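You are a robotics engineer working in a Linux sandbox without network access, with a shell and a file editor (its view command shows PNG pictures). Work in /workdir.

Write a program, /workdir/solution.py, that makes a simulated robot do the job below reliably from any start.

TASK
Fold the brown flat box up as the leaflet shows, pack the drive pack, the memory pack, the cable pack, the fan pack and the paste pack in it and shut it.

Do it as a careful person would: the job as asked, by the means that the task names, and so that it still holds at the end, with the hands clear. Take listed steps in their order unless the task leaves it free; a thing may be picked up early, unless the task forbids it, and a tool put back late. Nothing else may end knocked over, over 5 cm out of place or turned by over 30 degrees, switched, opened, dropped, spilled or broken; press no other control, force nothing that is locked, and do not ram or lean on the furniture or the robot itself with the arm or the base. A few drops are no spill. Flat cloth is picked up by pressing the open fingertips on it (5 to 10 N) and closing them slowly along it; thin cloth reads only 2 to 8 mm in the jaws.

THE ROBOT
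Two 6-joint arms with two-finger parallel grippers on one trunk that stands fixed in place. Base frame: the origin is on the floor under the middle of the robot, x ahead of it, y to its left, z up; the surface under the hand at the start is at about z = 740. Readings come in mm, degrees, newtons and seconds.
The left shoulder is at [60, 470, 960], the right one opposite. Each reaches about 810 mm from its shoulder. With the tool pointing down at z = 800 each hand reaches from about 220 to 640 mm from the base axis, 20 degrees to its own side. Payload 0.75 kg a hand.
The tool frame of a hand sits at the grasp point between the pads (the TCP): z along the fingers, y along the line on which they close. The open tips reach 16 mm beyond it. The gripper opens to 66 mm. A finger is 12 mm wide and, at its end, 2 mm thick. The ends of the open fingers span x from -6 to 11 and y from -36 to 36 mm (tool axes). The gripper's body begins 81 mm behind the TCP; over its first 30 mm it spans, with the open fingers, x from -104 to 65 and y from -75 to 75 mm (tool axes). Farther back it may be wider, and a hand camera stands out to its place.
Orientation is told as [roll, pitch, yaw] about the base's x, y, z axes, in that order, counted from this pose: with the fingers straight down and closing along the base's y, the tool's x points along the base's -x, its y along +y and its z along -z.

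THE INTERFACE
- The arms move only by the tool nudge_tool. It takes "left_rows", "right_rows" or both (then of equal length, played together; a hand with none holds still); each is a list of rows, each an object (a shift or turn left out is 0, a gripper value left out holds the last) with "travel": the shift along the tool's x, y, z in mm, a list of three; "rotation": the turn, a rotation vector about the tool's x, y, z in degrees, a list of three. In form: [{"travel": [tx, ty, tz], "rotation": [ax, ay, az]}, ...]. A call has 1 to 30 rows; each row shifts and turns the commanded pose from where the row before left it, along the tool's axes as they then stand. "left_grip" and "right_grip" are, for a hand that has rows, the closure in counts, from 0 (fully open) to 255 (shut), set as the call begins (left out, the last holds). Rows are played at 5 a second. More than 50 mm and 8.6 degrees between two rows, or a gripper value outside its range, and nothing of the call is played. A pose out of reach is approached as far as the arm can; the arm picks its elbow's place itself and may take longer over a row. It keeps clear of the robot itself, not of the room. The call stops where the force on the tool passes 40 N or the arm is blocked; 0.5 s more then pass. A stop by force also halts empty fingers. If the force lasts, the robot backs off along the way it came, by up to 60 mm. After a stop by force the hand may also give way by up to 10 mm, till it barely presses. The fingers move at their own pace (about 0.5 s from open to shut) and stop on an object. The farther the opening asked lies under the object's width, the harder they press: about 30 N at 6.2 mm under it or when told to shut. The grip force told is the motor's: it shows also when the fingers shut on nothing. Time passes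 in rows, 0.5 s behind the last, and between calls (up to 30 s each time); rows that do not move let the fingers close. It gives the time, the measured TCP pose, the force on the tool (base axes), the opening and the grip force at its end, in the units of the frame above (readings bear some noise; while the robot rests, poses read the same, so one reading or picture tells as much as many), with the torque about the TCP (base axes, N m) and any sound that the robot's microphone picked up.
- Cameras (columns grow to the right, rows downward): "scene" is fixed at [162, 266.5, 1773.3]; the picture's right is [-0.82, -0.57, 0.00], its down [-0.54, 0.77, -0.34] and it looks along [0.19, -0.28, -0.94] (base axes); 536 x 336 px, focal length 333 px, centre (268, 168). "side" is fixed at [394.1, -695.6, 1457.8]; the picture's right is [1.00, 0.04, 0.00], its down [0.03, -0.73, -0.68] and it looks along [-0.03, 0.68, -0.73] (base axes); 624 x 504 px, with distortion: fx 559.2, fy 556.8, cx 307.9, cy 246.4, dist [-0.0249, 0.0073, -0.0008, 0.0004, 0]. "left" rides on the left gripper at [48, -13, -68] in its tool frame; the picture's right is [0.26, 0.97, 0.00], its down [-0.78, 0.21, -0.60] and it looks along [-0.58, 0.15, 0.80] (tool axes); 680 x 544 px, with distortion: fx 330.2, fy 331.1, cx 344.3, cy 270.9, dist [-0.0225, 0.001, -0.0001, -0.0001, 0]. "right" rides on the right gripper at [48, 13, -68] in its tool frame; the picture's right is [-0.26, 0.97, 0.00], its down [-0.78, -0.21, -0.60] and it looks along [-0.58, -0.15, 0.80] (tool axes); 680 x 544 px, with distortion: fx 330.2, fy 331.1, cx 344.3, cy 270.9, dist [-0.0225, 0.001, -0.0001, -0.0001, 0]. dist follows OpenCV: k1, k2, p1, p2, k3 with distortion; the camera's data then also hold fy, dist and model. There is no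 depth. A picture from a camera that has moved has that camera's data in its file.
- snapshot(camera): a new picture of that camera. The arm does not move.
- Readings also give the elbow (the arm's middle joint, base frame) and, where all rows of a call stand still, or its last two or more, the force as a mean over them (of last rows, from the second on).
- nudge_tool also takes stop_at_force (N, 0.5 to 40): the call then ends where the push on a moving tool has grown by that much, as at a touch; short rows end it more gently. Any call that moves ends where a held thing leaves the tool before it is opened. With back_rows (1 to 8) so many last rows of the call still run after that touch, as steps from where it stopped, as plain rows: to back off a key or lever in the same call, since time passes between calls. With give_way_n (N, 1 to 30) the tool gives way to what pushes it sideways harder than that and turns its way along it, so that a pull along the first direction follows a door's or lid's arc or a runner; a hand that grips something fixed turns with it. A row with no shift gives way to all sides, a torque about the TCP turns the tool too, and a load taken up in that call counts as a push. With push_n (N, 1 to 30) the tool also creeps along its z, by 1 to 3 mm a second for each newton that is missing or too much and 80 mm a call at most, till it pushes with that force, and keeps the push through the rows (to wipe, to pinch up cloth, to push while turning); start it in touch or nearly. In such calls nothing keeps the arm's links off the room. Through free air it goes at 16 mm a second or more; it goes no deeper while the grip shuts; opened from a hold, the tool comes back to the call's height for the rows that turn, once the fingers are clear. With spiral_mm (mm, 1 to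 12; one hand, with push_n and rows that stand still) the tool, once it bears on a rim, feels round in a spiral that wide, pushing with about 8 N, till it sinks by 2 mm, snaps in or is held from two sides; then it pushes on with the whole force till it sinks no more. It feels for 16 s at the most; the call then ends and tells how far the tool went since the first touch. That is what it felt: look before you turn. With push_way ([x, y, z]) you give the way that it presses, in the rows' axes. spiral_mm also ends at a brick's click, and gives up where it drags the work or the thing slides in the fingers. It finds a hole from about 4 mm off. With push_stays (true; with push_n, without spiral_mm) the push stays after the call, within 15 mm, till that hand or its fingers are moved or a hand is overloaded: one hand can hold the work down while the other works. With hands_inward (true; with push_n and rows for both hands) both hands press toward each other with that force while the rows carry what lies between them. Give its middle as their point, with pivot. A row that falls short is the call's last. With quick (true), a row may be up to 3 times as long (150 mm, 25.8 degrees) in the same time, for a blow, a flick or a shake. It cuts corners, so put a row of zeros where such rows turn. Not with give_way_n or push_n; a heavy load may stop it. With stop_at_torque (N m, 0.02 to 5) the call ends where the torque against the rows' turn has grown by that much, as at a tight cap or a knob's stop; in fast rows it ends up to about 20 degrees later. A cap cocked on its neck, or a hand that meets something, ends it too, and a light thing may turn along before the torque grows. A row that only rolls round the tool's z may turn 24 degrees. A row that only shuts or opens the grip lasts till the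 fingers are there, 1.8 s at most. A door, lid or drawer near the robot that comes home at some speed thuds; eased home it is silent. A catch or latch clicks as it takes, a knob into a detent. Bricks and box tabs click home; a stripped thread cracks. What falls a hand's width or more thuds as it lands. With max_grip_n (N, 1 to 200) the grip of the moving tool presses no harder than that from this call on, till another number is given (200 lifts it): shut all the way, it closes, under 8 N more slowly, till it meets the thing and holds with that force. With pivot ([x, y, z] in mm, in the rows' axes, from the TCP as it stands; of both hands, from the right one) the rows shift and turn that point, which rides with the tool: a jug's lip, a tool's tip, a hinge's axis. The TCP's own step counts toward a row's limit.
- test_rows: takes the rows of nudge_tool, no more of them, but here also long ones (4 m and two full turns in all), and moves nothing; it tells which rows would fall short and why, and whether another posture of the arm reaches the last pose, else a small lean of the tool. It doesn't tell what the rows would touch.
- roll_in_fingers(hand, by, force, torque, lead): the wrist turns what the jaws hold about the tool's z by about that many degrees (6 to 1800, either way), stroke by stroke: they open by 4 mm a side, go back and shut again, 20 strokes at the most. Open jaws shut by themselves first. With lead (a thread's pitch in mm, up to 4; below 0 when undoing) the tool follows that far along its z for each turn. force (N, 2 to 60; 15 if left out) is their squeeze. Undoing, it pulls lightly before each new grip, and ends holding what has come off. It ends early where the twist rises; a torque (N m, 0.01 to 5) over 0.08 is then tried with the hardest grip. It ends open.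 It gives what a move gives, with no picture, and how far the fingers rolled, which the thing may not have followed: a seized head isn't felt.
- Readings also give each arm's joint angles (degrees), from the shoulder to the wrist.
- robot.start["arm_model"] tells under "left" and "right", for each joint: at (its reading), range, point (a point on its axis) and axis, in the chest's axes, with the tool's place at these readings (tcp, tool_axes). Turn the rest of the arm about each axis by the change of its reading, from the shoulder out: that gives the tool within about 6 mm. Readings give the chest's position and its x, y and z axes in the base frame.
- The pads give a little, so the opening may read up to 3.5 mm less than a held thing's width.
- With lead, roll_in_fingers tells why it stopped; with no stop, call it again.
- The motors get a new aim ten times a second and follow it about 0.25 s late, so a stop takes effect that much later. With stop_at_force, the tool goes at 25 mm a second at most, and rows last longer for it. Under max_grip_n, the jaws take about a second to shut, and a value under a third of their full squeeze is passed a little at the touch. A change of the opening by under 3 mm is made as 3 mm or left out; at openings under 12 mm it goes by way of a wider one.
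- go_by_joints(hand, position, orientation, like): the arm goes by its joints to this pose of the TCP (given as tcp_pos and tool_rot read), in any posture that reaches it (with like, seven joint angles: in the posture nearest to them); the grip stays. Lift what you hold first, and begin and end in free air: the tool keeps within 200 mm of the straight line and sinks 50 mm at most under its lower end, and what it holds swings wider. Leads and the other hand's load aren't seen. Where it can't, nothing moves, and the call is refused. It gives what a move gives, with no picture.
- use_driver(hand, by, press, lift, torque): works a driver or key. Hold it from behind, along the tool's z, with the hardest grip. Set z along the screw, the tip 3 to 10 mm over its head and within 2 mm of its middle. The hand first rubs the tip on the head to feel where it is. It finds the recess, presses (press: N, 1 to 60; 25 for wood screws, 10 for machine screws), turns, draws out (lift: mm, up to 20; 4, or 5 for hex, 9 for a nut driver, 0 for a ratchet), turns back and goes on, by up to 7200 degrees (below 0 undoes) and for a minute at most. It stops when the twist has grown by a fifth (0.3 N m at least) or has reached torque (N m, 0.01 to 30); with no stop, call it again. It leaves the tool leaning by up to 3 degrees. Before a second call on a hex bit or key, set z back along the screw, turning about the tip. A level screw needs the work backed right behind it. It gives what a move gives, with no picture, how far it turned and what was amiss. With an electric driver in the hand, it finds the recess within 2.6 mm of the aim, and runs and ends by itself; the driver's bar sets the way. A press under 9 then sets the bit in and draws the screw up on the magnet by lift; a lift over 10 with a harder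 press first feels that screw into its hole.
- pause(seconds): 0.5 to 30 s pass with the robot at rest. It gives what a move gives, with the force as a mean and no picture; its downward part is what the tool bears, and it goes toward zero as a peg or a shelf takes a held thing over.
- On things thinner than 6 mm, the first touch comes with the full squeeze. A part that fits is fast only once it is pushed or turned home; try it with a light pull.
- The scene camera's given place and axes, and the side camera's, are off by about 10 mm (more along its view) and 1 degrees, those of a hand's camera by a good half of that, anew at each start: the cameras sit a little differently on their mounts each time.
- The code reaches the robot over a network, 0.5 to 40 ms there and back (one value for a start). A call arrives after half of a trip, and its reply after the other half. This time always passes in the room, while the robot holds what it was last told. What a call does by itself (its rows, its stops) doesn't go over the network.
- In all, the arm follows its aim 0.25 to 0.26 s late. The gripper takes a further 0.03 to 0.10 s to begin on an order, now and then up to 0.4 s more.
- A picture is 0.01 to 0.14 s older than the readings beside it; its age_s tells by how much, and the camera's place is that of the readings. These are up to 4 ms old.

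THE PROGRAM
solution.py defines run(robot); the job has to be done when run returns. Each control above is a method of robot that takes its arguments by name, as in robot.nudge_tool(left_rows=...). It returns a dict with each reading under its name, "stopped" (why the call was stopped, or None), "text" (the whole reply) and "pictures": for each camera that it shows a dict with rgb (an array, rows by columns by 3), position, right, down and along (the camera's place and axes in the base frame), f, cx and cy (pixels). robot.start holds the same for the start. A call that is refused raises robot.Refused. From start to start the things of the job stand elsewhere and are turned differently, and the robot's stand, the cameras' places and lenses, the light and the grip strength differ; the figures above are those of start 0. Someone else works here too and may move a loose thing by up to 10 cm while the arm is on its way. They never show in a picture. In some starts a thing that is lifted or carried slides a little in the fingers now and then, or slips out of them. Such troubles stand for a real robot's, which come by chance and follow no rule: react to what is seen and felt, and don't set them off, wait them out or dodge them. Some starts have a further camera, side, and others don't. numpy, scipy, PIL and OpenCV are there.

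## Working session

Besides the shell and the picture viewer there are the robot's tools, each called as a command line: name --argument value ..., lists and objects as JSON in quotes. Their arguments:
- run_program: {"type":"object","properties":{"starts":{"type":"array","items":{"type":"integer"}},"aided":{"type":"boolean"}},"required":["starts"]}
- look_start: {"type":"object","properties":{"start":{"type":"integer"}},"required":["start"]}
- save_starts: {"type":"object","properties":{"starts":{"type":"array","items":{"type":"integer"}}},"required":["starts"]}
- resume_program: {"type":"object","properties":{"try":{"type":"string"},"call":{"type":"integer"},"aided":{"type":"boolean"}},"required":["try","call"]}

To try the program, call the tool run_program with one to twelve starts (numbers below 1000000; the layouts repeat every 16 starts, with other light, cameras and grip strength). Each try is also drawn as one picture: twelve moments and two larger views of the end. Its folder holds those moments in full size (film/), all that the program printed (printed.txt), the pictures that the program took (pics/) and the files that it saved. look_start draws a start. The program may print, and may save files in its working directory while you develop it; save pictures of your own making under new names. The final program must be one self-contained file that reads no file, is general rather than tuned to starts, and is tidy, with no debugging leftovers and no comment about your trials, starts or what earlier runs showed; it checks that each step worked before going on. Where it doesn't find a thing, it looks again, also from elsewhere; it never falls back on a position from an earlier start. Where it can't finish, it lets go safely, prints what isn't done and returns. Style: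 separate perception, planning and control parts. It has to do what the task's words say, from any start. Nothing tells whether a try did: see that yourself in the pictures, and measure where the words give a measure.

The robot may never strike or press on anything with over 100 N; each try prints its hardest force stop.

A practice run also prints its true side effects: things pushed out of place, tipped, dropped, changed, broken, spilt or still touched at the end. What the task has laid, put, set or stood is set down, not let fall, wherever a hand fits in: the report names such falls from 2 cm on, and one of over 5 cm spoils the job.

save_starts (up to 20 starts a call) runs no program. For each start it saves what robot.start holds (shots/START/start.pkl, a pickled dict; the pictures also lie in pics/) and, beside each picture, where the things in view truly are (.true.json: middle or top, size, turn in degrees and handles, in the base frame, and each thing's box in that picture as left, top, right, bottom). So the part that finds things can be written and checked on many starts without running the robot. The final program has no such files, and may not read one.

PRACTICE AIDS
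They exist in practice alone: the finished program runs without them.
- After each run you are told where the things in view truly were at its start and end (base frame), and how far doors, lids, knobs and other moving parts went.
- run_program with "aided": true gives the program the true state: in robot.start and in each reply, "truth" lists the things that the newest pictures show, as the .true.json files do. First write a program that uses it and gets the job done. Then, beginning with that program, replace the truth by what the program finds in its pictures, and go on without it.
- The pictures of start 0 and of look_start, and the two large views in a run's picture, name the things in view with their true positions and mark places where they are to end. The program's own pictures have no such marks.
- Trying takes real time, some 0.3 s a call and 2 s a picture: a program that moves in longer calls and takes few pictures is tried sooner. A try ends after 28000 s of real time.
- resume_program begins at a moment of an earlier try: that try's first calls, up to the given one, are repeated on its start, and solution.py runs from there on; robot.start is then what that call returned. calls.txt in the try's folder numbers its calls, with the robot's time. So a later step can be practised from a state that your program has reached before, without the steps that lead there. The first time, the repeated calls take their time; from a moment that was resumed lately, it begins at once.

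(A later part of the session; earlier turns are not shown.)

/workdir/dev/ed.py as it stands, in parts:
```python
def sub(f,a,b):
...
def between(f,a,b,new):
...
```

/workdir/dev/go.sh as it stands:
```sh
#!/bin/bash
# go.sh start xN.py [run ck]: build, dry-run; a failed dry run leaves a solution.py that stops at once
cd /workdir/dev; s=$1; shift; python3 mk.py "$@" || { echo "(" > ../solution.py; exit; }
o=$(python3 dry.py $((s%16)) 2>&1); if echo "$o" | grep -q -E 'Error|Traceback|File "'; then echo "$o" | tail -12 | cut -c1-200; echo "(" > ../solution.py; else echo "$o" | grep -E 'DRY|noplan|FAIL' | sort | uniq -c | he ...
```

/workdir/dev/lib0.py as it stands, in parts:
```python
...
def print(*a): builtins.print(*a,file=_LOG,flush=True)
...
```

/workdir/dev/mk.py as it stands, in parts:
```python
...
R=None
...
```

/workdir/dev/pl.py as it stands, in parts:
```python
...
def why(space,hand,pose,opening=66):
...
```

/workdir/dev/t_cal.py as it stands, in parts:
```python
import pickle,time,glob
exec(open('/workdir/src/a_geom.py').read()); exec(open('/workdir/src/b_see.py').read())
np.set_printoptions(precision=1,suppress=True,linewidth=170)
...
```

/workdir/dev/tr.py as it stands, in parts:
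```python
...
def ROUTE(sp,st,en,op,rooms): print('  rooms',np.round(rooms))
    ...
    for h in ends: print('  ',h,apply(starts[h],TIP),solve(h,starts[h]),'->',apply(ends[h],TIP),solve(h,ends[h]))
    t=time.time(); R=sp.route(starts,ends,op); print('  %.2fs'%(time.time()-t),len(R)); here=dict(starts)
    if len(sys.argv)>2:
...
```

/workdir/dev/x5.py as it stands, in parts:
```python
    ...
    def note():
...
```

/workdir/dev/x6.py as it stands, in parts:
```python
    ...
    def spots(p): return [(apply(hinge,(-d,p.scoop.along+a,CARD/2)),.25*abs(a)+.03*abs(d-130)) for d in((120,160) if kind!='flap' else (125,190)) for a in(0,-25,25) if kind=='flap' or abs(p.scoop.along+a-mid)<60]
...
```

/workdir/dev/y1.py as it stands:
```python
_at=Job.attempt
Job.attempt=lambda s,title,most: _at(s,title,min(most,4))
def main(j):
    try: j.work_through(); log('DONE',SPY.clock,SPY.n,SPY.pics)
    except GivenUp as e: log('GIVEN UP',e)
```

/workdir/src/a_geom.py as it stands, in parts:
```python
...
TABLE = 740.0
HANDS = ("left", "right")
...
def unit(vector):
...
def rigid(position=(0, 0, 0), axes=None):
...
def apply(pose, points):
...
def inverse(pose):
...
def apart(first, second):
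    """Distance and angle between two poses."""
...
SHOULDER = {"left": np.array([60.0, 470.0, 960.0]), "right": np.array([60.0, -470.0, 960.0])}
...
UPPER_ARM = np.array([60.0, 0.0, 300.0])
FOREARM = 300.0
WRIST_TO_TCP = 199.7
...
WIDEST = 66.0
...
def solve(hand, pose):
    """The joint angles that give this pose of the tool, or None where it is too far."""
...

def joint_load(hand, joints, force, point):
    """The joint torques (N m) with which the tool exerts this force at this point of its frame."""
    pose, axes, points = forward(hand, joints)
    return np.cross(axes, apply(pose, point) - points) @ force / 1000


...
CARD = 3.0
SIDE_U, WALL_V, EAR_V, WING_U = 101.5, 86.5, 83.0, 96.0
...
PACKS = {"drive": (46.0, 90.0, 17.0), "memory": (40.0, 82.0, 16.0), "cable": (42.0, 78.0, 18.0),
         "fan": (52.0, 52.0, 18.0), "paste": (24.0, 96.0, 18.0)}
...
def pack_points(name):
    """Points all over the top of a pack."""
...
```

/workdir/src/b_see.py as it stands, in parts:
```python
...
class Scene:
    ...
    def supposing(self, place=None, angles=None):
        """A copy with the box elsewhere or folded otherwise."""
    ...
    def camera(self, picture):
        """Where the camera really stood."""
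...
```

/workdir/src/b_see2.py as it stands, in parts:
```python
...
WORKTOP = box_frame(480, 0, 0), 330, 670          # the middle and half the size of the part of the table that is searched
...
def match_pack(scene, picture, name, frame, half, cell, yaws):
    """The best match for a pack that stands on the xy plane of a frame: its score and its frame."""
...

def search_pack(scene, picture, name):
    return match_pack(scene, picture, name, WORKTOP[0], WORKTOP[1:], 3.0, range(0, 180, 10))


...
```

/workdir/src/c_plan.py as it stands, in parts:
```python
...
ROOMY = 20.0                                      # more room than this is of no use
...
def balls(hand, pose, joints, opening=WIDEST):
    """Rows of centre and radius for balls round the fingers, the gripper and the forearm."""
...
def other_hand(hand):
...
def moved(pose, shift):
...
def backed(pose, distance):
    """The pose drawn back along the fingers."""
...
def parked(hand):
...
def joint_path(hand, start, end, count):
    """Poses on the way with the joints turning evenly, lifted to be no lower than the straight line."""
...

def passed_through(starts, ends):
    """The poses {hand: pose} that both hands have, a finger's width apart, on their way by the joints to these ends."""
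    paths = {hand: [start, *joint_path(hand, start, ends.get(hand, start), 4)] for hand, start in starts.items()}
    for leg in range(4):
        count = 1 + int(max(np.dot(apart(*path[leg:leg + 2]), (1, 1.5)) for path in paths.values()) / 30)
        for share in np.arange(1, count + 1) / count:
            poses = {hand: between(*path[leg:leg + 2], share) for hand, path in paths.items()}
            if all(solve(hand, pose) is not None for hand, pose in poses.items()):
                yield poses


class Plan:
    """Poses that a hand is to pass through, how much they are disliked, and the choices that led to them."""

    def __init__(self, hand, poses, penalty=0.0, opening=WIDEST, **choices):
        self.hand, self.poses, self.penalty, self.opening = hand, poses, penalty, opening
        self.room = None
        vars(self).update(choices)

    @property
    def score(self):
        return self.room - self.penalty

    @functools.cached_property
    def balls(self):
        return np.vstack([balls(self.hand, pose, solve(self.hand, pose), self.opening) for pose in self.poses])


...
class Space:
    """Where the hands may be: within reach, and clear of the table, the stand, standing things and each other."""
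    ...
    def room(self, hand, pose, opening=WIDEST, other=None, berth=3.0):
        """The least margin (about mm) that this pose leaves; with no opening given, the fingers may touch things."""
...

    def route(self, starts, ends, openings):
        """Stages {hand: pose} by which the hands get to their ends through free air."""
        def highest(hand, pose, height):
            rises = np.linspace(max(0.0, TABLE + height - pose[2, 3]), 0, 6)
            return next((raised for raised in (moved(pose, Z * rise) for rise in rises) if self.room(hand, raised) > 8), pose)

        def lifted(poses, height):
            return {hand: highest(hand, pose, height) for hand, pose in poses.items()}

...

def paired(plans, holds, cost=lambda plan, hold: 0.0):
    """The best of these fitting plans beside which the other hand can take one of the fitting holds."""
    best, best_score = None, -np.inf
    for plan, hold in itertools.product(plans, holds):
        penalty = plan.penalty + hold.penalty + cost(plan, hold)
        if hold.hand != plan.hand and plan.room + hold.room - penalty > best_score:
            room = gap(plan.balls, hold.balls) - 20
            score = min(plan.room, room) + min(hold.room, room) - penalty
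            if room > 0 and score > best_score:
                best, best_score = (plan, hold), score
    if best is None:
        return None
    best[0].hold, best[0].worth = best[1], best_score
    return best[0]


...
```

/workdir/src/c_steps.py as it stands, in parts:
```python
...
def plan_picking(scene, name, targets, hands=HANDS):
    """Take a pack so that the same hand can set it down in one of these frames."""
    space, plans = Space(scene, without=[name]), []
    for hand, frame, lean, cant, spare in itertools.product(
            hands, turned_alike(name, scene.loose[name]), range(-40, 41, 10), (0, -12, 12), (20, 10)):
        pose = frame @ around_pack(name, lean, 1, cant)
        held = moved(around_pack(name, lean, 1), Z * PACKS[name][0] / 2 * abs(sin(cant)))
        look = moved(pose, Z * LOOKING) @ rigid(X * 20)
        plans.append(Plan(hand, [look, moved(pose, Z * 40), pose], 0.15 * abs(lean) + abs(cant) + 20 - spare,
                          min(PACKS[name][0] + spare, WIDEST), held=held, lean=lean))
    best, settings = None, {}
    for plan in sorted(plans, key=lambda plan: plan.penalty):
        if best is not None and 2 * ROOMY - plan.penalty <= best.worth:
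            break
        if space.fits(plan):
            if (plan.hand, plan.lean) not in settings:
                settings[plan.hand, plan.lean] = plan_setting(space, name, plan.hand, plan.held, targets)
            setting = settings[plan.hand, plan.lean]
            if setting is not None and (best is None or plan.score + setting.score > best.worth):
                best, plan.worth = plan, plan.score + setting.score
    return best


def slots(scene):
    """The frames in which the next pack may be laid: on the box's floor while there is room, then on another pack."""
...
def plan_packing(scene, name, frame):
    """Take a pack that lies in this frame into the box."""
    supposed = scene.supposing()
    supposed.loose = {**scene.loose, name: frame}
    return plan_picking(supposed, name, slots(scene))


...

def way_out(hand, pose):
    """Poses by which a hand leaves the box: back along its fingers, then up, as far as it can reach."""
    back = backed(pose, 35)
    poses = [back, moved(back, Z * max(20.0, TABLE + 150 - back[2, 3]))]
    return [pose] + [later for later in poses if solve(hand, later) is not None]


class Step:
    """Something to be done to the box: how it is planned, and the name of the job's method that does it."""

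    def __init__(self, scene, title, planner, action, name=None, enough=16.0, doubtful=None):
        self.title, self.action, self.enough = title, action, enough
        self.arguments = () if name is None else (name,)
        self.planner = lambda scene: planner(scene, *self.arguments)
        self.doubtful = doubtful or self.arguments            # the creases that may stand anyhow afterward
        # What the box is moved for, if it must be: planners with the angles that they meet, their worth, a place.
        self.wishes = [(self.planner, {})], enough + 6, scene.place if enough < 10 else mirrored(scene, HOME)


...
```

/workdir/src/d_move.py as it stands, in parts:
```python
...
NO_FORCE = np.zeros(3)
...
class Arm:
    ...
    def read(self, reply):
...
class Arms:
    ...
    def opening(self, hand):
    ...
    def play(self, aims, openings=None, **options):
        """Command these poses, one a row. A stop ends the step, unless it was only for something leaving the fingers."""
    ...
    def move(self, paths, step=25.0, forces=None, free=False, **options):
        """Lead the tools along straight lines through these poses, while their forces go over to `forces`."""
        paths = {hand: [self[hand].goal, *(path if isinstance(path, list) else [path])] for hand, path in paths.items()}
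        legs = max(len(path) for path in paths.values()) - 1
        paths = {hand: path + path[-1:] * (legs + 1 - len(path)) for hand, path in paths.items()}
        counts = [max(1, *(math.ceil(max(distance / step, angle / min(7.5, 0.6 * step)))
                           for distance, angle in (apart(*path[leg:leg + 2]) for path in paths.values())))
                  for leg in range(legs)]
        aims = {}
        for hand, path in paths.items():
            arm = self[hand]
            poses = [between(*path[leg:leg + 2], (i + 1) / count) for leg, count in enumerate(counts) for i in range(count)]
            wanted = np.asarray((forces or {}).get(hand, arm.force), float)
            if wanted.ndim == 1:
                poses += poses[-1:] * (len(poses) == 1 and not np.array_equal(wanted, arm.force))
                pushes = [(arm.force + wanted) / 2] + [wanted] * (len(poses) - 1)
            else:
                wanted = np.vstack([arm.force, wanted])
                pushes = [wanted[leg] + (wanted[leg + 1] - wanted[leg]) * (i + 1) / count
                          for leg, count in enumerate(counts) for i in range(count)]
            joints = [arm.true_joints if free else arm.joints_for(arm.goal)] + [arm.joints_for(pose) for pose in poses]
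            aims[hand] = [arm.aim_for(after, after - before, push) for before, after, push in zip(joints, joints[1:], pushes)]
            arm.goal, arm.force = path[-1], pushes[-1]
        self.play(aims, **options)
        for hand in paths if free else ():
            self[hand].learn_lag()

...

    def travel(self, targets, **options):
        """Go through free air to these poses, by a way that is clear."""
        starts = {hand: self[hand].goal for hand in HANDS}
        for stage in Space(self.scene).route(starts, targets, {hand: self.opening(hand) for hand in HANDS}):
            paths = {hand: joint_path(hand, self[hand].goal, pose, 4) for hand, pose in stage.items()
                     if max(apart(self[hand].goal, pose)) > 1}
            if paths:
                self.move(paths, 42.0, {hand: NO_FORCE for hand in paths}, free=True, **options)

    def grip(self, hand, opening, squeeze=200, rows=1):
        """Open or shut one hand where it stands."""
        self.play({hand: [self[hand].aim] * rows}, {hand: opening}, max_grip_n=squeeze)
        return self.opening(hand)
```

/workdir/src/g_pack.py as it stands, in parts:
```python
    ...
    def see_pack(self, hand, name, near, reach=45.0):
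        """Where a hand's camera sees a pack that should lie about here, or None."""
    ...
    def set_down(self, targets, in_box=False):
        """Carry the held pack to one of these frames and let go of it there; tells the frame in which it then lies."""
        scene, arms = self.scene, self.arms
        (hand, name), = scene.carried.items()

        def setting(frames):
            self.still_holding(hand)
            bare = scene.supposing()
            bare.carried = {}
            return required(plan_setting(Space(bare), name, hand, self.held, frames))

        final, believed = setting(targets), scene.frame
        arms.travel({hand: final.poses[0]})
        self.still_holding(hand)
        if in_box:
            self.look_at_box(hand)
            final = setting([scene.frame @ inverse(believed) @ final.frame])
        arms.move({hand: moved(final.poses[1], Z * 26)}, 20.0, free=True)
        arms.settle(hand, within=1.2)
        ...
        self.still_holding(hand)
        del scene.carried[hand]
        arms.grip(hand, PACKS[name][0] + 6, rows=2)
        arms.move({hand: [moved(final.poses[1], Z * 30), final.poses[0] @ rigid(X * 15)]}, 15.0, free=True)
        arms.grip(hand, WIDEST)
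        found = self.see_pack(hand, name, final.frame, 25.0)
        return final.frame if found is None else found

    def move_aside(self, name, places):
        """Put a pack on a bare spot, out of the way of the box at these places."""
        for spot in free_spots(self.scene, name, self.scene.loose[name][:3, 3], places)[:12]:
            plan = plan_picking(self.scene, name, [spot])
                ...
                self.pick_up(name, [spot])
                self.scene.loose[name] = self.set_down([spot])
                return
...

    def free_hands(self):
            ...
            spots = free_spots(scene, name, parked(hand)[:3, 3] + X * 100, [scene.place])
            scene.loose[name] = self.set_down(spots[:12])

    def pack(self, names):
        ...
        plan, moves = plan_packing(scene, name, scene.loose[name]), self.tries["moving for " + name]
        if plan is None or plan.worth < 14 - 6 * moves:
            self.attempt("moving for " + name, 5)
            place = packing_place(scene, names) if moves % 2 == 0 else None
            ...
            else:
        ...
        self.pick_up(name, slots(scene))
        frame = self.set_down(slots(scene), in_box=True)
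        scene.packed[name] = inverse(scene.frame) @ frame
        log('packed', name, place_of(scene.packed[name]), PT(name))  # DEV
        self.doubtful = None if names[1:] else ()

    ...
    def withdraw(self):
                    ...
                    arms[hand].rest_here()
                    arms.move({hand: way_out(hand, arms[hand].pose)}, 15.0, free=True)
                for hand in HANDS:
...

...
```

```bash
cd /workdir && cat > /tmp/e.py <<'E'
exec(open('/workdir/dev/ed.py').read())
between('c_plan.py','def passed_through(','class Plan:','''def passed_through(paths):
    """The poses {hand: pose} that the hands have, a finger's width apart, on their way along these paths."""
    for leg in range(len(paths[HANDS[0]]) - 1):
        count = math.ceil(max(np.dot(apart(*path[leg:leg + 2]), (1, 1.5)) for path in paths.values()) / 30)
        for share in (np.arange(count) + 1) / count:
            yield {hand: between(*path[leg:leg + 2], share) for hand, path in paths.items()}


''')
between('c_plan.py','''    def route(self''','''def paired(''','''    def arch(self, hand, stations, height):
        """A path through these poses with the joints turning evenly, lifted to this height where the arm can."""
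        def lifted(pose):
            rises = np.linspace(max(0.0, TABLE + height - pose[2, 3]), 0, 6)
            return next((raised for raised in (moved(pose, Z * rise) for rise in rises) if self.room(hand, raised) > 8), pose)

        way = [pose for start, end in zip(stations, stations[1:]) for pose in joint_path(hand, start, end, 6)]
        return [stations[0], *map(lifted, [stations[0], *way]), stations[-1]]

    def room_along(self, paths, openings):
        """The least margin on these paths; things get a wider berth the farther a hand is from its path's ends."""
        least = ROOMY
        for poses in passed_through(paths):
            joints = {hand: solve(hand, pose) for hand, pose in poses.items()}
            if any(angles is None for angles in joints.values()):
                return -np.inf
            own = {hand: balls(hand, pose, joints[hand], openings[hand]) for hand, pose in poses.items()}
            for hand, pose in poses.items():
                away = min(np.dot(apart(pose, paths[hand][end]), (1, 0.5)) for end in (0, -1))
                if away > 15:
                    least = min(least, self.room(hand, pose, openings[hand], own[other_hand(hand)], min(0.3 * away - 8, 22)))
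        return least

    def route(self, starts, ends, openings):
        """Paths {hand: poses} of equal length on which the hands get to their ends through free air."""
        def choices():
            yield {hand: [starts[hand], *joint_path(hand, starts[hand], end, 4)] for hand, end in ends.items()}
            for detour, height in itertools.product((0, 1), (150, 220, 300)):
                paths = {hand: self.arch(hand, [starts[hand], *[parked(hand)] * detour, end], height) for hand, end in ends.items()}
                yield paths
                for first in ends if len(ends) == 2 and height == 220 else ():
                    yield {hand: path + path[-1:] * len(path) if hand == first else path[:1] * len(path) + path
                           for hand, path in paths.items()}

        tried = []
        for paths in choices():
            resting = {hand: [start] * max(map(len, paths.values())) for hand, start in starts.items()}
            tried.append((self.room_along({**resting, **paths}, openings), paths))
            if tried[-1][0] >= 6:
                break
        else: ROUTE(self, starts, ends, openings, [room for room, _ in tried])  # DEV
        return max(tried, key=by_score)[1]


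''')
between('d_move.py','''        for stage in Space''','''    def grip(''','''        targets = {hand: pose for hand, pose in targets.items() if max(apart(starts[hand], pose)) > 1}
        if targets:
            paths = Space(self.scene).route(starts, targets, {hand: openings.get(hand, self.opening(hand)) for hand in HANDS})
            self.move({hand: path[1:] for hand, path in paths.items()}, 42.0, dict.fromkeys(paths, NO_FORCE), free=True,
                      openings=openings)
        elif any(abs(self.opening(hand) - width) > 3 for hand, width in openings.items()):
            self.play({}, openings)

''')
sub('d_move.py','''    def travel(self, targets, **options):
        """Go through free air to these poses, by a way that is clear."""
        starts = {hand: self[hand].goal for hand in HANDS}
''','''    def travel(self, targets, openings=None):
        """Go through free air to these poses, by a way that is clear."""
        starts, openings = {hand: self[hand].goal for hand in HANDS}, openings or {}
''')
between('/workdir/dev/tr.py','''    t=time.time()''',None,'''    t=time.time(); R=sp.route(starts,ends,op); print('  %.2fs'%(time.time()-t),[len(p) for p in R.values()])
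    if len(sys.argv)>2:
        n=max(map(len,R.values())); A={**{h:[s]*n for h,s in starts.items()},**R}
        for h in R: print('    ',h,[why(sp,h,P[h],op[h]) for P in passed_through(A) if sp.room(h,P[h],op[h],None,22)<0][:10])
''')
E
python3 /tmp/e.py; python3 dev/tr.py '/tmp/dry*/r_*' v | cut -c1-220;  rm -f /tmp/dry*/r_*; dev/go.sh 2 y1.py; (cd dev; python3 dry.py 9 >/dev/null & python3 dry.py 11 > /dev/null; wait); grep -E 'ROUTE|DONE|GIVEN|FAIL|Error' /tmp/dry{2,9,11}/log.txt | cut -c1-150
```

```text
/tmp/dry2/r_0422.pkl {'left': 'drive'} [418. -70.  -0.] back 42
   left [644. 298. 822.] [  7.  53.  54.  31.  65. -80.] -> [418. -73. 855.] [ 51.  51.  50.  22.  57. -48.]
  0.40s [15]
     left []
/tmp/dry2/r_0440.pkl {'left': 'memory'} [418. -70.  -0.] back 42
   left [615. 476. 820.] [ -5.  45.  64.  10.  67. 109.] -> [359. -71. 853.] [ 59.  56.  36.   5.  79. 148.]
  0.45s [15]
     left []
/tmp/dry9/r_0431.pkl {'left': 'drive'} [418. -70.   0.] back 42
   left [418. 450. 821.] [ 3. 28. 98. -0. 74. -0.] -> [418. -72. 854.] [ 52.  58.  34.  13.  72. 140.]
  0.35s [15]
     left []
built
/tmp/dry2/log.txt:[442]   ROUTE ['right', 'left'] 0
/tmp/dry2/log.txt:[518]   ROUTE ['left', 'right'] 3
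/tmp/dry2/log.txt:DONE 694.2 522 163
/tmp/dry9/log.txt:FAILED: the left hand can't reach far enough
/tmp/dry9/log.txt:FAILED: the left hand can't reach far enough
/tmp/dry9/log.txt:FAILED: the left hand can't reach far enough
/tmp/dry9/log.txt:FAILED: the left hand can't reach far enough
/tmp/dry9/log.txt:GIVEN UP packing the drive pack
/tmp/dry11/log.txt:[451]   ROUTE ['right', 'left'] 0
/tmp/dry11/log.txt:[527]   ROUTE ['left', 'right'] 3
/tmp/dry11/log.txt:DONE 697.1 531 163
```

```bash
cd /workdir && grep -m1 -B7 -A10 FAILED /tmp/dry9/log.txt | cut -c1-150
```

```text
pick drive left lean 20 22.0
   gripped 44.5 0 
   holding 44.5 
   holding 44.5 
[435]   look est-true [418. -70.   0.] 
   holding 44.5 
   holding 44.5 
FAILED: the left hand can't reach far enough
[438] failed (418, -70, 741, 0, 0) 
[447] t=571 SURVEY [418 -70   0] e   
CK 20 447
pick drive left lean 20 22.0
   gripped 44.5 0 
   holding 44.5 
   holding 44.5 
[459]   look est-true [418. -70.   0.] 
   holding 44.5 
   holding 44.5 
```

```bash
cd /workdir && cat > /tmp/e.py <<'E'
exec(open('/workdir/dev/ed.py').read())
sub('a_geom.py','''def joint_load(''','''def within_reach(hand, pose):
    """The pose, drawn toward the shoulder if the arm would be all but straight."""
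    reach = pose[:3, 3] - WRIST_TO_TCP * pose[:3, 2] - SHOULDER[hand]
    excess = np.linalg.norm(reach) - (np.linalg.norm(UPPER_ARM) + FOREARM - 2.5)
    return rigid(-unit(reach) * max(excess, 0.0)) @ pose


def joint_load(''')
sub('d_move.py','''        paths = {hand: [self[hand].goal, *(path if isinstance(path, list) else [path])] for hand, path in paths.items()}
''','''        paths = {hand: [self[hand].goal, *(within_reach(hand, pose) for pose in np.reshape(path, (-1, 4, 4)))]
                 for hand, path in paths.items()}
''')
between('c_steps.py','def way_out(','class Step','''def way_out(pose):
    """Poses by which a hand leaves the box: back along its fingers, then up."""
    back = backed(pose, 35)
    return [back, moved(back, Z * max(20.0, TABLE + 150 - back[2, 3]))]


''')
sub('g_pack.py','way_out(hand, arms[hand].pose)','way_out(arms[hand].pose)')
sub('g_pack.py','''let go of it there; tells the frame in which it then lies."""''','''let go of it there."""''')
sub('g_pack.py','''        final, believed = setting(targets)''','''        def note(frame):
            if in_box:
                scene.packed[name] = inverse(scene.frame) @ frame
            else:
                scene.loose[name] = frame

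        final, believed = setting(targets)''')
between('g_pack.py','''        del scene.carried[hand]
        arms.grip(hand, PACKS''','''    def move_aside''','''        del scene.carried[hand]
        note(final.frame)
        arms.grip(hand, PACKS[name][0] + 6, rows=2)
        arms.move({hand: [moved(final.poses[1], Z * 30), final.poses[0] @ rigid(X * 15)]}, 15.0, free=True)
        arms.grip(hand, WIDEST)
        found = self.see_pack(hand, name, final.frame, 25.0)
        if found is not None:
            note(found)

''')
sub('g_pack.py','self.scene.loose[name] = self.set_down([spot])','self.set_down([spot])')
sub('g_pack.py','scene.loose[name] = self.set_down(spots[:12])','self.set_down(spots[:12])')
sub('g_pack.py','''        frame = self.set_down(slots(scene), in_box=True)
        scene.packed[name] = inverse(scene.frame) @ frame
''','''        self.set_down(slots(scene), in_box=True)
''')
sub('g_pack.py','''        if plan is None or plan.worth < 14 - 6 * moves:
''','''        if in_tray(scene, name, scene.loose[name]):
            if plan is None or self.tries[f"packing the {name} pack"] > 3:
                scene.packed[name] = inverse(scene.frame) @ scene.loose.pop(name)
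                return
        elif plan is None or plan.worth < 14 - 6 * moves:
''')
sub('c_steps.py','''    space, plans = Space(scene, without=[name]), []
    for hand, frame, lean''','''    supposed = scene.supposing()
    supposed.loose = {**scene.loose, **{other: scene.frame @ frame for other, frame in scene.packed.items()}}
    space, plans = Space(supposed, without=[name]), []
    for hand, frame, lean''')
sub('b_see2.py','''def search_pack(scene, picture, name):
    return match_pack(scene, picture, name, WORKTOP[0], WORKTOP[1:], 3.0, range(0, 180, 10))
''','''def in_tray(scene, name, frame):
    """Whether a pack in this frame lies wholly over the box's floor."""
    return bool((np.abs(apply(inverse(scene.frame) @ frame, pack_points(name))[:, :2]) < (SIDE_U + 4, WALL_V + 4)).all())


def level_under(scene, name, frame):
    """How high over the table a pack lies that is seen in this frame: it may have fallen on others in the box."""
    points = apply(inverse(scene.frame) @ frame, pack_points(name))
    borne = np.zeros(len(points), bool)
    for other, place in scene.packed.items():
        borne |= (2 * np.abs(apply(inverse(place), points)[:, :2]) < PACKS[other][:2]).all(1)
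    return CARD * in_tray(scene, name, frame) + PACKS[name][2] * min(2.5 * borne.mean(), 1.0)


def search_pack(scene, picture, name):
    """The best match for a pack anywhere on the table: its score and its frame."""
    score, frame = match_pack(scene, picture, name, WORKTOP[0], WORKTOP[1:], 3.0, range(0, 180, 10))
    sight = scene.camera(picture)[:3, 3] - apply(frame, Z * PACKS[name][2])
    return score, rigid(sight / sight[2] * level_under(scene, name, frame)) @ frame
''')
E
python3 /tmp/e.py; rm -f /tmp/dry*/r_*; dev/go.sh 9 y1.py;  grep -E 'ROUTE|DONE|GIVEN|FAIL|Error' /tmp/dry9/log.txt | cut -c1-150
```

```text
built
[440]   ROUTE ['left'] 0
[453]   ROUTE ['right', 'left'] 2
[529]   ROUTE ['left', 'right'] 3
DONE 698.9 533 163
```

run_program --starts '[26,27,28,29,30,31,32,34,35,39,40,41]' --aided true

```text
start 26: the program ran to its end; ended at 860 s after 573 calls; force stops 1, the hardest at 51 N; side effects: none; picture: runs/062_start26/film.png
truly, at the start (base frame, mm): brown flat box middle [450.0, -73.0, 741.0], turned -13.0 degrees; drive pack middle [549.0, 376.0, 748.0], turned -85.0 degrees; brown flat box inside top [450.0, -71.0, 743.0], turned -13.0 degrees; memory pack middle [345.0, 483.0, 748.0], turned 148.0 degrees; cable pack middle [417.0, -312.0, 749.0], turned -65.0 degrees; fan pack middle [313.0, -335.0, 749.0], turned 57.0 degrees; paste pack middle [476.0, 483.0, 749.0], turned -65.0 degrees; brown flat box left lid wing middle [384.0, 172.0, 741.0], turned to 0.0 degrees (shut 90.0, open 0.0); brown flat box lid flap middle [521.0, 244.0, 741.0], turned to 0.0 degrees (shut 90.0, open 0.0); brown flat box lid middle [498.0, 143.0, 741.0], turned to 0.0 degrees (shut 90.0, open 0.0); brown flat box left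 side middle [325.0, -44.0, 741.0], turned to 0.0 degrees (shut 90.0, open 0.0); brown flat box left back ear middle [350.0, 65.0, 741.0], turned to 0.0 degrees (shut 90.0, open 0.0); brown flat box left front ear middle [300.0, -154.0, 741.0], turned to -0.0 degrees (shut 90.0, open 0.0); brown flat box back wall middle [475.0, 38.0, 741.0], turned to -0.0 degrees (shut 90.0, open 0.0); brown flat box right lid wing middle [614.0, 121.0, 741.0], turned to 0.0 degrees (shut 90.0, open 0.0); brown flat box front wall middle [425.0, -183.0, 741.0], turned to -0.0 degrees (shut 90.0, open 0.0)
truly, at the end (base frame, mm): brown flat box middle [423.0, -85.0, 741.0], turned 4.0 degrees; drive pack middle [411.0, -88.0, 751.0], turned -173.0 degrees; brown flat box inside top [423.0, -84.0, 743.0], turned 4.0 degrees; memory pack middle [366.0, -90.0, 751.0], turned -176.0 degrees; cable pack middle [477.0, -81.0, 752.0], turned -178.0 degrees; fan pack middle [370.0, -90.0, 769.0], turned 95.0 degrees; paste pack middle [424.0, -83.0, 769.0], turned -177.0 degrees; brown flat box left lid wing middle [329.0, -87.0, 771.0], turned to 97.6 degrees (shut 90.0, open 0.0); brown flat box left side middle [322.0, -92.0, 768.0], turned to 89.7 degrees (shut 90.0, open 0.0); brown flat box lid middle [423.0, -79.0, 791.0], turned to 94.3 degrees (shut 90.0, open 0.0); brown flat box left back ear middle [346.0, -8.0, 768.0], turned to 92.0 degrees (shut 90.0, open 0.0); brown flat box left front ear middle [356.0, -173.0, 768.0], turned to 89.6 degrees (shut 90.0, open 0.0); brown flat box wall top middle [428.0, -169.0, 795.0], turned to 79.6 degrees (shut 90.0, open 0.0); brown flat box back wall middle [418.0, 2.0, 768.0], turned to 88.0 degrees (shut 90.0, open 0.0); brown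 flat box inner wall middle [428.0, -165.0, 770.0], turned to 99.5 degrees (shut 90.0, open 0.0); brown flat box lid flap middle [428.0, -161.0, 766.0], turned to 85.5 degrees (shut 90.0, open 0.0)
truly, parts that move: brown flat box left lid wing turns from 90 (shut) to 0 (open) degrees: 0 at the start, 0 to 166.5 on the way, 97.6 at the end; brown flat box lid flap turns from 90 (shut) to 0 (open) degrees: 0 at the start, 0 to 107 on the way, 85.5 at the end; brown flat box lid turns from 90 (shut) to 0 (open) degrees: 0 at the start, -2 to 94.3 on the way, 94.3 at the end; brown flat box left side turns from 90 (shut) to 0 (open) degrees: 0 at the start, 0 to 155.4 on the way, 89.7 at the end; brown flat box left back ear turns from 90 (shut) to 0 (open) degrees: 0 at the start, -60 to 164.8 on the way, 92 at the end; brown flat box left front ear turns from 90 (shut) to 0 (open) degrees: -0 at the start, -60 to 154.9 on the way, 89.6 at the end; brown flat box back wall turns from 90 (shut) to 0 (open) degrees: -0 at the start, -0 to 90.6 on the way, 88 at the end; brown flat box right lid wing turns from 90 (shut) to 0 (open) degrees: 0 at the start, 0 to 168 on the way, 97.9 at the end

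start 27: the program ran to its end; ended at 365 s after 240 calls; force stops 0; side effects: none; picture: runs/062_start27/film.png
truly, at the start (base frame, mm): brown flat box middle [455.0, -154.0, 741.0], turned -4.0 degrees; drive pack middle [473.0, 266.0, 748.0], turned 30.0 degrees; brown flat box inside top [455.0, -152.0, 743.0], turned -4.0 degrees; memory pack middle [289.0, 230.0, 748.0], turned 35.0 degrees; cable pack middle [426.0, -483.0, 749.0], turned 119.0 degrees; fan pack middle [308.0, -436.0, 749.0], turned -84.0 degrees; paste pack middle [448.0, 412.0, 749.0], turned 78.0 degrees; brown flat box left lid wing middle [353.0, 78.0, 741.0], turned to 0.0 degrees (shut 90.0, open 0.0); brown flat box lid middle [470.0, 67.0, 741.0], turned to 0.0 degrees (shut 90.0, open 0.0); brown flat box left back ear middle [335.0, -33.0, 741.0], turned to 0.0 degrees (shut 90.0, open 0.0); brown flat box lid flap middle [476.0, 170.0, 741.0], turned to 0.0 degrees (shut 90.0, open 0.0); brown flat box back wall middle [463.0, -41.0, 741.0], turned to -0.0 degrees (shut 90.0, open 0.0); brown flat box left side middle [327.0, -146.0, 741.0], turned to 0.0 degrees (shut 90.0, open 0.0); brown flat box left front ear middle [320.0, -258.0, 741.0], turned to -0.0 degrees (shut 90.0, open 0.0); brown flat box right lid wing middle [587.0, 62.0, 741.0], turned to 0.0 degrees (shut 90.0, open 0.0); brown flat box front wall middle [448.0, -267.0, 741.0], turned to -0.0 degrees (shut 90.0, open 0.0)
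truly, at the end (base frame, mm): brown flat box middle [424.0, -50.0, 741.0], turned 8.0 degrees; drive pack middle [578.0, 340.0, 748.0], turned 77.0 degrees; brown flat box inside top [424.0, -49.0, 743.0], turned 8.0 degrees; memory pack middle [325.0, 371.0, 748.0], turned 70.0 degrees; cable pack middle [426.0, -483.0, 749.0], turned 119.0 degrees; fan pack middle [308.0, -436.0, 749.0], turned -84.0 degrees; paste pack middle [448.0, 412.0, 749.0], turned 78.0 degrees; brown flat box left front ear middle [320.0, -173.0, 767.0], turned to -36.6 degrees (shut 90.0, open 0.0); brown flat box left back ear middle [289.0, 37.0, 767.0], turned to -38.7 degrees (shut 90.0, open 0.0); brown flat box left lid wing middle [275.0, 155.0, 742.0], turned to 0.1 degrees (shut 90.0, open 0.0); brown flat box left side middle [322.0, -65.0, 768.0], turned to 86.7 degrees (shut 90.0, open 0.0); brown flat box lid middle [392.0, 169.0, 742.0], turned to -0.3 degrees (shut 90.0, open 0.0); brown flat box back wall middle [408.0, 62.0, 742.0], turned to 0.2 degrees (shut 90.0, open 0.0); brown flat box front wall middle [440.0, -162.0, 742.0], turned to 0.7 degrees (shut 90.0, open 0.0); brown flat box wall top middle [444.0, -192.0, 742.0], turned to 0.0 degrees (shut 90.0, open 0.0); brown flat box inner wall middle [449.0, -221.0, 743.0], turned to 0.0 degrees (shut 90.0, open 0.0)
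truly, parts that move: brown flat box left lid wing turns from 90 (shut) to 0 (open) degrees: 0 at the start, 0 to 0.1 on the way, 0.1 at the end; brown flat box lid turns from 90 (shut) to 0 (open) degrees: 0 at the start, -0.4 to 0 on the way, -0.3 at the end; brown flat box left back ear turns from 90 (shut) to 0 (open) degrees: 0 at the start, -71.6 to 0 on the way, -38.7 at the end; brown flat box lid flap turns from 90 (shut) to 0 (open) degrees: 0 at the start, 0 to 0 on the way, 0 at the end; brown flat box back wall turns from 90 (shut) to 0 (open) degrees: -0 at the start, -0.6 to 14.7 on the way, 0.2 at the end; brown flat box left side turns from 90 (shut) to 0 (open) degrees: 0 at the start, 0 to 158.9 on the way, 86.7 at the end; brown flat box left front ear turns from 90 (shut) to 0 (open) degrees: -0 at the start, -68.3 to -0 on the way, -36.6 at the end; brown flat box right lid wing turns from 90 (shut) to 0 (open) degrees: 0 at the start, 0 to 1.4 on the way, 1.3 at the end

start 28: the program ran to its end; ended at 910 s after 605 calls; force stops 0; side effects: none; picture: runs/062_start28/film.png
truly, at the start (base frame, mm): brown flat box middle [444.0, -90.0, 741.0], turned 2.0 degrees; drive pack middle [395.0, 388.0, 748.0], turned -70.0 degrees; brown flat box inside top [444.0, -89.0, 743.0], turned 2.0 degrees; memory pack middle [558.0, 321.0, 748.0], turned 99.0 degrees; cable pack middle [494.0, -427.0, 749.0], turned 166.0 degrees; fan pack middle [357.0, -381.0, 749.0], turned -12.0 degrees; paste pack middle [448.0, 538.0, 749.0], turned -42.0 degrees; brown flat box left side middle [316.0, -96.0, 741.0], turned to 0.0 degrees (shut 90.0, open 0.0); brown flat box left front ear middle [321.0, -208.0, 741.0], turned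 to -0.0 degrees (shut 90.0, open 0.0); brown flat box left back ear middle [312.0, 17.0, 741.0], turned to 0.0 degrees (shut 90.0, open 0.0); brown flat box front wall middle [449.0, -204.0, 741.0], turned to -0.0 degrees (shut 90.0, open 0.0); brown flat box left lid wing middle [318.0, 129.0, 741.0], turned to 0.0 degrees (shut 90.0, open 0.0); brown flat box wall top middle [450.0, -234.0, 741.0], turned to -0.0 degrees (shut 90.0, open 0.0); brown flat box back wall middle [440.0, 23.0, 741.0], turned to -0.0 degrees (shut 90.0, open 0.0); brown flat box inner wall middle [451.0, -263.0, 741.0], turned to -0.0 degrees (shut 90.0, open 0.0); brown flat box lid middle [435.0, 131.0, 741.0], turned to 0.0 degrees (shut 90.0, open 0.0)
truly, at the end (base frame, mm): brown flat box middle [416.0, -79.0, 741.0], turned 2.0 degrees; drive pack middle [409.0, -82.0, 751.0], turned -172.0 degrees; brown flat box inside top [416.0, -78.0, 743.0], turned 2.0 degrees; memory pack middle [361.0, -78.0, 751.0], turned 2.0 degrees; cable pack middle [471.0, -75.0, 752.0], turned 0.0 degrees; fan pack middle [363.0, -79.0, 769.0], turned -180.0 degrees; paste pack middle [416.0, -77.0, 769.0], turned -178.0 degrees; brown flat box left lid wing middle [321.0, -79.0, 770.0], turned to 93.4 degrees (shut 90.0, open 0.0); brown flat box left side middle [315.0, -83.0, 768.0], turned to 89.8 degrees (shut 90.0, open 0.0); brown flat box lid middle [416.0, -73.0, 791.0], turned to 93.4 degrees (shut 90.0, open 0.0); brown flat box left back ear middle [341.0, -2.0, 768.0], turned to 95.9 degrees (shut 90.0, open 0.0); brown flat box left front ear middle [347.0, -165.0, 768.0], turned to 89.6 degrees (shut 90.0, open 0.0); brown flat box wall top middle [419.0, -163.0, 795.0], turned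 to 80.3 degrees (shut 90.0, open 0.0); brown flat box inner wall middle [419.0, -159.0, 770.0], turned to 98.9 degrees (shut 90.0, open 0.0); brown flat box back wall middle [413.0, 8.0, 768.0], turned to 88.9 degrees (shut 90.0, open 0.0); brown flat box lid flap middle [419.0, -155.0, 766.0], turned to 86.6 degrees (shut 90.0, open 0.0)
truly, parts that move: brown flat box left side turns from 90 (shut) to 0 (open) degrees: 0 at the start, 0 to 153.7 on the way, 89.8 at the end; brown flat box left front ear turns from 90 (shut) to 0 (open) degrees: -0 at the start, -54.7 to 146 on the way, 89.6 at the end; brown flat box left back ear turns from 90 (shut) to 0 (open) degrees: 0 at the start, -54.7 to 164.6 on the way, 95.9 at the end; brown flat box front wall turns from 90 (shut) to 0 (open) degrees: -0 at the start, -0 to 90.5 on the way, 89.6 at the end; brown flat box left lid wing turns from 90 (shut) to 0 (open) degrees: 0 at the start, 0 to 159.8 on the way, 93.4 at the end; brown flat box wall top turns from 90 (shut) to 0 (open) degrees: -0 at the start, -0.2 to 96.7 on the way, 80.3 at the end; brown flat box back wall turns from 90 (shut) to 0 (open) degrees: -0 at the start, -0 to 90.7 on the way, 88.9 at the end; brown flat box inner wall turns from 90 (shut) to 0 (open) degrees: -0 at the start, -0.1 to 111.4 on the way, 98.9 at the end

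start 29: the program ran to its end; ended at 979 s after 655 calls; force stops 1, the hardest at 52 N; side effects: none; picture: runs/062_start29/film.png
truly, at the start (base frame, mm): brown flat box middle [369.0, -12.0, 741.0], turned 15.0 degrees; drive pack middle [549.0, 269.0, 748.0], turned 71.0 degrees; brown flat box inside top [368.0, -11.0, 743.0], turned 15.0 degrees; memory pack middle [262.0, 401.0, 748.0], turned -110.0 degrees; cable pack middle [526.0, -467.0, 749.0], turned 130.0 degrees; fan pack middle [375.0, -380.0, 749.0], turned 14.0 degrees; paste pack middle [463.0, 424.0, 749.0], turned -145.0 degrees; brown flat box front wall middle [398.0, -122.0, 741.0], turned to -0.0 degrees (shut 90.0, open 0.0); brown flat box left front ear middle [274.0, -154.0, 741.0], turned to -0.0 degrees (shut 90.0, open 0.0); brown flat box wall top middle [406.0, -151.0, 741.0], turned to -0.0 degrees (shut 90.0, open 0.0); brown flat box inner wall middle [413.0, -179.0, 741.0], turned to -0.0 degrees (shut 90.0, open 0.0); brown flat box left side middle [245.0, -45.0, 741.0], turned to 0.0 degrees (shut 90.0, open 0.0); brown flat box right lid wing middle [424.0, 235.0, 741.0], turned to 0.0 degrees (shut 90.0, open 0.0); brown flat box right front ear middle [521.0, -88.0, 741.0], turned to -0.0 degrees (shut 90.0, open 0.0); brown flat box lid middle [311.0, 202.0, 741.0], turned to 0.0 degrees (shut 90.0, open 0.0); brown flat box lid flap middle [285.0, 301.0, 741.0], turned to 0.0 degrees (shut 90.0, open 0.0)
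truly, at the end (base frame, mm): brown flat box middle [429.0, -83.0, 741.0], turned 4.0 degrees; drive pack middle [429.0, -80.0, 751.0], turned 3.0 degrees; brown flat box inside top [429.0, -81.0, 743.0], turned 4.0 degrees; memory pack middle [372.0, -84.0, 751.0], turned 4.0 degrees; cable pack middle [483.0, -78.0, 752.0], turned 2.0 degrees; fan pack middle [376.0, -86.0, 768.0], turned 4.0 degrees; paste pack middle [429.0, -83.0, 769.0], turned 4.0 degrees; brown flat box left lid wing middle [335.0, -84.0, 771.0], turned to 99.1 degrees (shut 90.0, open 0.0); brown flat box left side middle [328.0, -89.0, 768.0], turned to 89.7 degrees (shut 90.0, open 0.0); brown flat box lid middle [429.0, -76.0, 791.0], turned to 94.4 degrees (shut 90.0, open 0.0); brown flat box left back ear middle [352.0, -5.0, 768.0], turned to 91.4 degrees (shut 90.0, open 0.0); brown flat box left front ear middle [362.0, -171.0, 768.0], turned to 89.6 degrees (shut 90.0, open 0.0); brown flat box wall top middle [434.0, -166.0, 795.0], turned to 80.3 degrees (shut 90.0, open 0.0); brown flat box back wall middle [424.0, 4.0, 768.0], turned to 87.9 degrees (shut 90.0, open 0.0); brown flat box inner wall middle [434.0, -163.0, 770.0], turned to 98.9 degrees (shut 90.0, open 0.0); brown flat box lid flap middle [434.0, -158.0, 766.0], turned to 85.4 degrees (shut 90.0, open 0.0)
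truly, parts that move: brown flat box front wall turns from 90 (shut) to 0 (open) degrees: -0 at the start, -0 to 90.5 on the way, 89.6 at the end; brown flat box left front ear turns from 90 (shut) to 0 (open) degrees: -0 at the start, -54.4 to 147.7 on the way, 89.6 at the end; brown flat box wall top turns from 90 (shut) to 0 (open) degrees: -0 at the start, -0.1 to 96.8 on the way, 80.3 at the end; brown flat box inner wall turns from 90 (shut) to 0 (open) degrees: -0 at the start, -0 to 110.6 on the way, 98.9 at the end; brown flat box left side turns from 90 (shut) to 0 (open) degrees: 0 at the start, 0 to 153.7 on the way, 89.7 at the end; brown flat box right lid wing turns from 90 (shut) to 0 (open) degrees: 0 at the start, 0 to 170.7 on the way, 99.7 at the end; brown flat box right front ear turns from 90 (shut) to 0 (open) degrees: -0 at the start, -74.4 to 151.7 on the way, 89.6 at the end; brown flat box lid turns from 90 (shut) to 0 (open) degrees: 0 at the start, -2.6 to 94.4 on the way, 94.4 at the end

start 30: the program ran to its end; ended at 935 s after 639 calls; force stops 0; side effects: none; picture: runs/062_start30/film.png
truly, at the start (base frame, mm): brown flat box middle [424.0, -179.0, 741.0], turned 7.0 degrees; drive pack middle [555.0, 237.0, 748.0], turned 166.0 degrees; brown flat box inside top [424.0, -178.0, 743.0], turned 7.0 degrees; memory pack middle [425.0, 242.0, 748.0], turned -132.0 degrees; cable pack middle [678.0, -376.0, 749.0], turned -105.0 degrees; fan pack middle [430.0, -530.0, 749.0], turned 98.0 degrees; paste pack middle [465.0, 352.0, 749.0], turned -80.0 degrees; brown flat box front wall middle [437.0, -292.0, 741.0], turned to -0.0 degrees (shut 90.0, open 0.0); brown flat box wall top middle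 [441.0, -321.0, 741.0], turned to -0.0 degrees (shut 90.0, open 0.0); brown flat box inner wall middle [444.0, -351.0, 741.0], turned to -0.0 degrees (shut 90.0, open 0.0); brown flat box right front ear middle [564.0, -276.0, 741.0], turned to -0.0 degrees (shut 90.0, open 0.0); brown flat box left front ear middle [310.0, -306.0, 741.0], turned to -0.0 degrees (shut 90.0, open 0.0); brown flat box right side middle [552.0, -164.0, 741.0], turned to 0.0 degrees (shut 90.0, open 0.0); brown flat box left side middle [297.0, -194.0, 741.0], turned to 0.0 degrees (shut 90.0, open 0.0); brown flat box back wall middle [411.0, -67.0, 741.0], turned to -0.0 degrees (shut 90.0, open 0.0); brown flat box lid flap middle [387.0, 143.0, 741.0], turned to 0.0 degrees (shut 90.0, open 0.0)
truly, at the end (base frame, mm): brown flat box middle [422.0, -76.0, 741.0], turned 1.0 degrees; drive pack middle [422.0, -77.0, 751.0], turned 0.0 degrees; brown flat box inside top [422.0, -74.0, 743.0], turned 1.0 degrees; memory pack middle [365.0, -76.0, 751.0], turned 1.0 degrees; cable pack middle [477.0, -74.0, 752.0], turned 1.0 degrees; fan pack middle [370.0, -76.0, 768.0], turned 92.0 degrees; paste pack middle [422.0, -76.0, 769.0], turned 2.0 degrees; brown flat box left lid wing middle [327.0, -74.0, 770.0], turned to 94.1 degrees (shut 90.0, open 0.0); brown flat box left side middle [321.0, -79.0, 768.0], turned to 89.7 degrees (shut 90.0, open 0.0); brown flat box lid middle [422.0, -69.0, 791.0], turned to 94.4 degrees (shut 90.0, open 0.0); brown flat box left front ear middle [352.0, -161.0, 768.0], turned to 89.6 degrees (shut 90.0, open 0.0); brown flat box left back ear middle [348.0, 4.0, 768.0], turned to 91.7 degrees (shut 90.0, open 0.0); brown flat box wall top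 middle [424.0, -159.0, 795.0], turned to 80.7 degrees (shut 90.0, open 0.0); brown flat box inner wall middle [424.0, -156.0, 770.0], turned to 98.4 degrees (shut 90.0, open 0.0); brown flat box lid flap middle [424.0, -151.0, 766.0], turned to 85.5 degrees (shut 90.0, open 0.0); brown flat box front wall middle [424.0, -163.0, 768.0], turned to 89.5 degrees (shut 90.0, open 0.0)
truly, parts that move: brown flat box front wall turns from 90 (shut) to 0 (open) degrees: -0 at the start, -0 to 90.6 on the way, 89.5 at the end; brown flat box wall top turns from 90 (shut) to 0 (open) degrees: -0 at the start, -0 to 97.7 on the way, 80.7 at the end; brown flat box inner wall turns from 90 (shut) to 0 (open) degrees: -0 at the start, -0 to 110.1 on the way, 98.4 at the end; brown flat box right front ear turns from 90 (shut) to 0 (open) degrees: -0 at the start, -75.6 to 148.4 on the way, 89.6 at the end; brown flat box left front ear turns from 90 (shut) to 0 (open) degrees: -0 at the start, -50.3 to 147.3 on the way, 89.6 at the end; brown flat box right side turns from 90 (shut) to 0 (open) degrees: 0 at the start, 0 to 160.1 on the way, 90 at the end; brown flat box left side turns from 90 (shut) to 0 (open) degrees: 0 at the start, 0 to 152.5 on the way, 89.7 at the end; brown flat box back wall turns from 90 (shut) to 0 (open) degrees: -0 at the start, -0 to 90.6 on the way, 87.9 at the end

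start 31: the program ran to its end; ended at 888 s after 574 calls; force stops 1, the hardest at 54 N; side effects: none; picture: runs/062_start31/film.png
truly, at the start (base frame, mm): brown flat box middle [389.0, -100.0, 741.0], turned -1.0 degrees; drive pack middle [450.0, 342.0, 748.0], turned -125.0 degrees; brown flat box inside top [389.0, -98.0, 743.0], turned -1.0 degrees; memory pack middle [512.0, 554.0, 748.0], turned -124.0 degrees; cable pack middle [561.0, -376.0, 749.0], turned -34.0 degrees; fan pack middle [298.0, -350.0, 749.0], turned -119.0 degrees; paste pack middle [466.0, 464.0, 749.0], turned -94.0 degrees; brown flat box lid flap middle [397.0, 225.0, 741.0], turned to 0.0 degrees (shut 90.0, open 0.0); brown flat box lid middle [394.0, 121.0, 741.0], turned to 0.0 degrees (shut 90.0, open 0.0); brown flat box left lid wing middle [277.0, 128.0, 741.0], turned to 0.0 degrees (shut 90.0, open 0.0); brown flat box left side middle [261.0, -97.0, 741.0], turned to 0.0 degrees (shut 90.0, open 0.0); brown flat box right lid wing middle [512.0, 122.0, 741.0], turned to 0.0 degrees (shut 90.0, open 0.0); brown flat box back wall middle [392.0, 14.0, 741.0], turned to -0.0 degrees (shut 90.0, open 0.0); brown flat box front wall middle [386.0, -213.0, 741.0], turned to -0.0 degrees (shut 90.0, open 0.0); brown flat box left front ear middle [258.0, -209.0, 741.0], turned to -0.0 degrees (shut 90.0, open 0.0); brown flat box wall top middle [385.0, -243.0, 741.0], turned to -0.0 degrees (shut 90.0, open 0.0)
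truly, at the end (base frame, mm): brown flat box middle [418.0, -70.0, 741.0], turned -1.0 degrees; drive pack middle [451.0, 362.0, 748.0], turned -100.0 degrees; brown flat box inside top [418.0, -68.0, 743.0], turned -1.0 degrees; memory pack middle [512.0, 554.0, 748.0], turned -124.0 degrees; cable pack middle [561.0, -376.0, 749.0], turned -34.0 degrees; fan pack middle [368.0, -394.0, 749.0], turned 11.0 degrees; paste pack middle [466.0, 464.0, 749.0], turned -94.0 degrees; brown flat box lid flap middle [424.0, 187.0, 893.0], turned to 58.6 degrees (shut 90.0, open 0.0); brown flat box left lid wing middle [329.0, 117.0, 841.0], turned to 99.8 degrees (shut 90.0, open 0.0); brown flat box left front ear middle [344.0, -152.0, 769.0], turned to 89.6 degrees (shut 90.0, open 0.0); brown flat box wall top middle [416.0, -154.0, 795.0], turned to 81.0 degrees (shut 90.0, open 0.0); brown flat box front wall middle [416.0, -157.0, 768.0], turned to 89.5 degrees (shut 90.0, open 0.0); brown flat box lid middle [422.0, 124.0, 823.0], turned to -0.1 degrees (shut 90.0, open 0.0); brown flat box inner wall middle [416.0, -150.0, 770.0], turned to 98.1 degrees (shut 90.0, open 0.0); brown flat box left side middle [316.0, -68.0, 768.0], turned to 88.9 degrees (shut 90.0, open 0.0); yellow lead middle [366.0, 701.0, 743.0]
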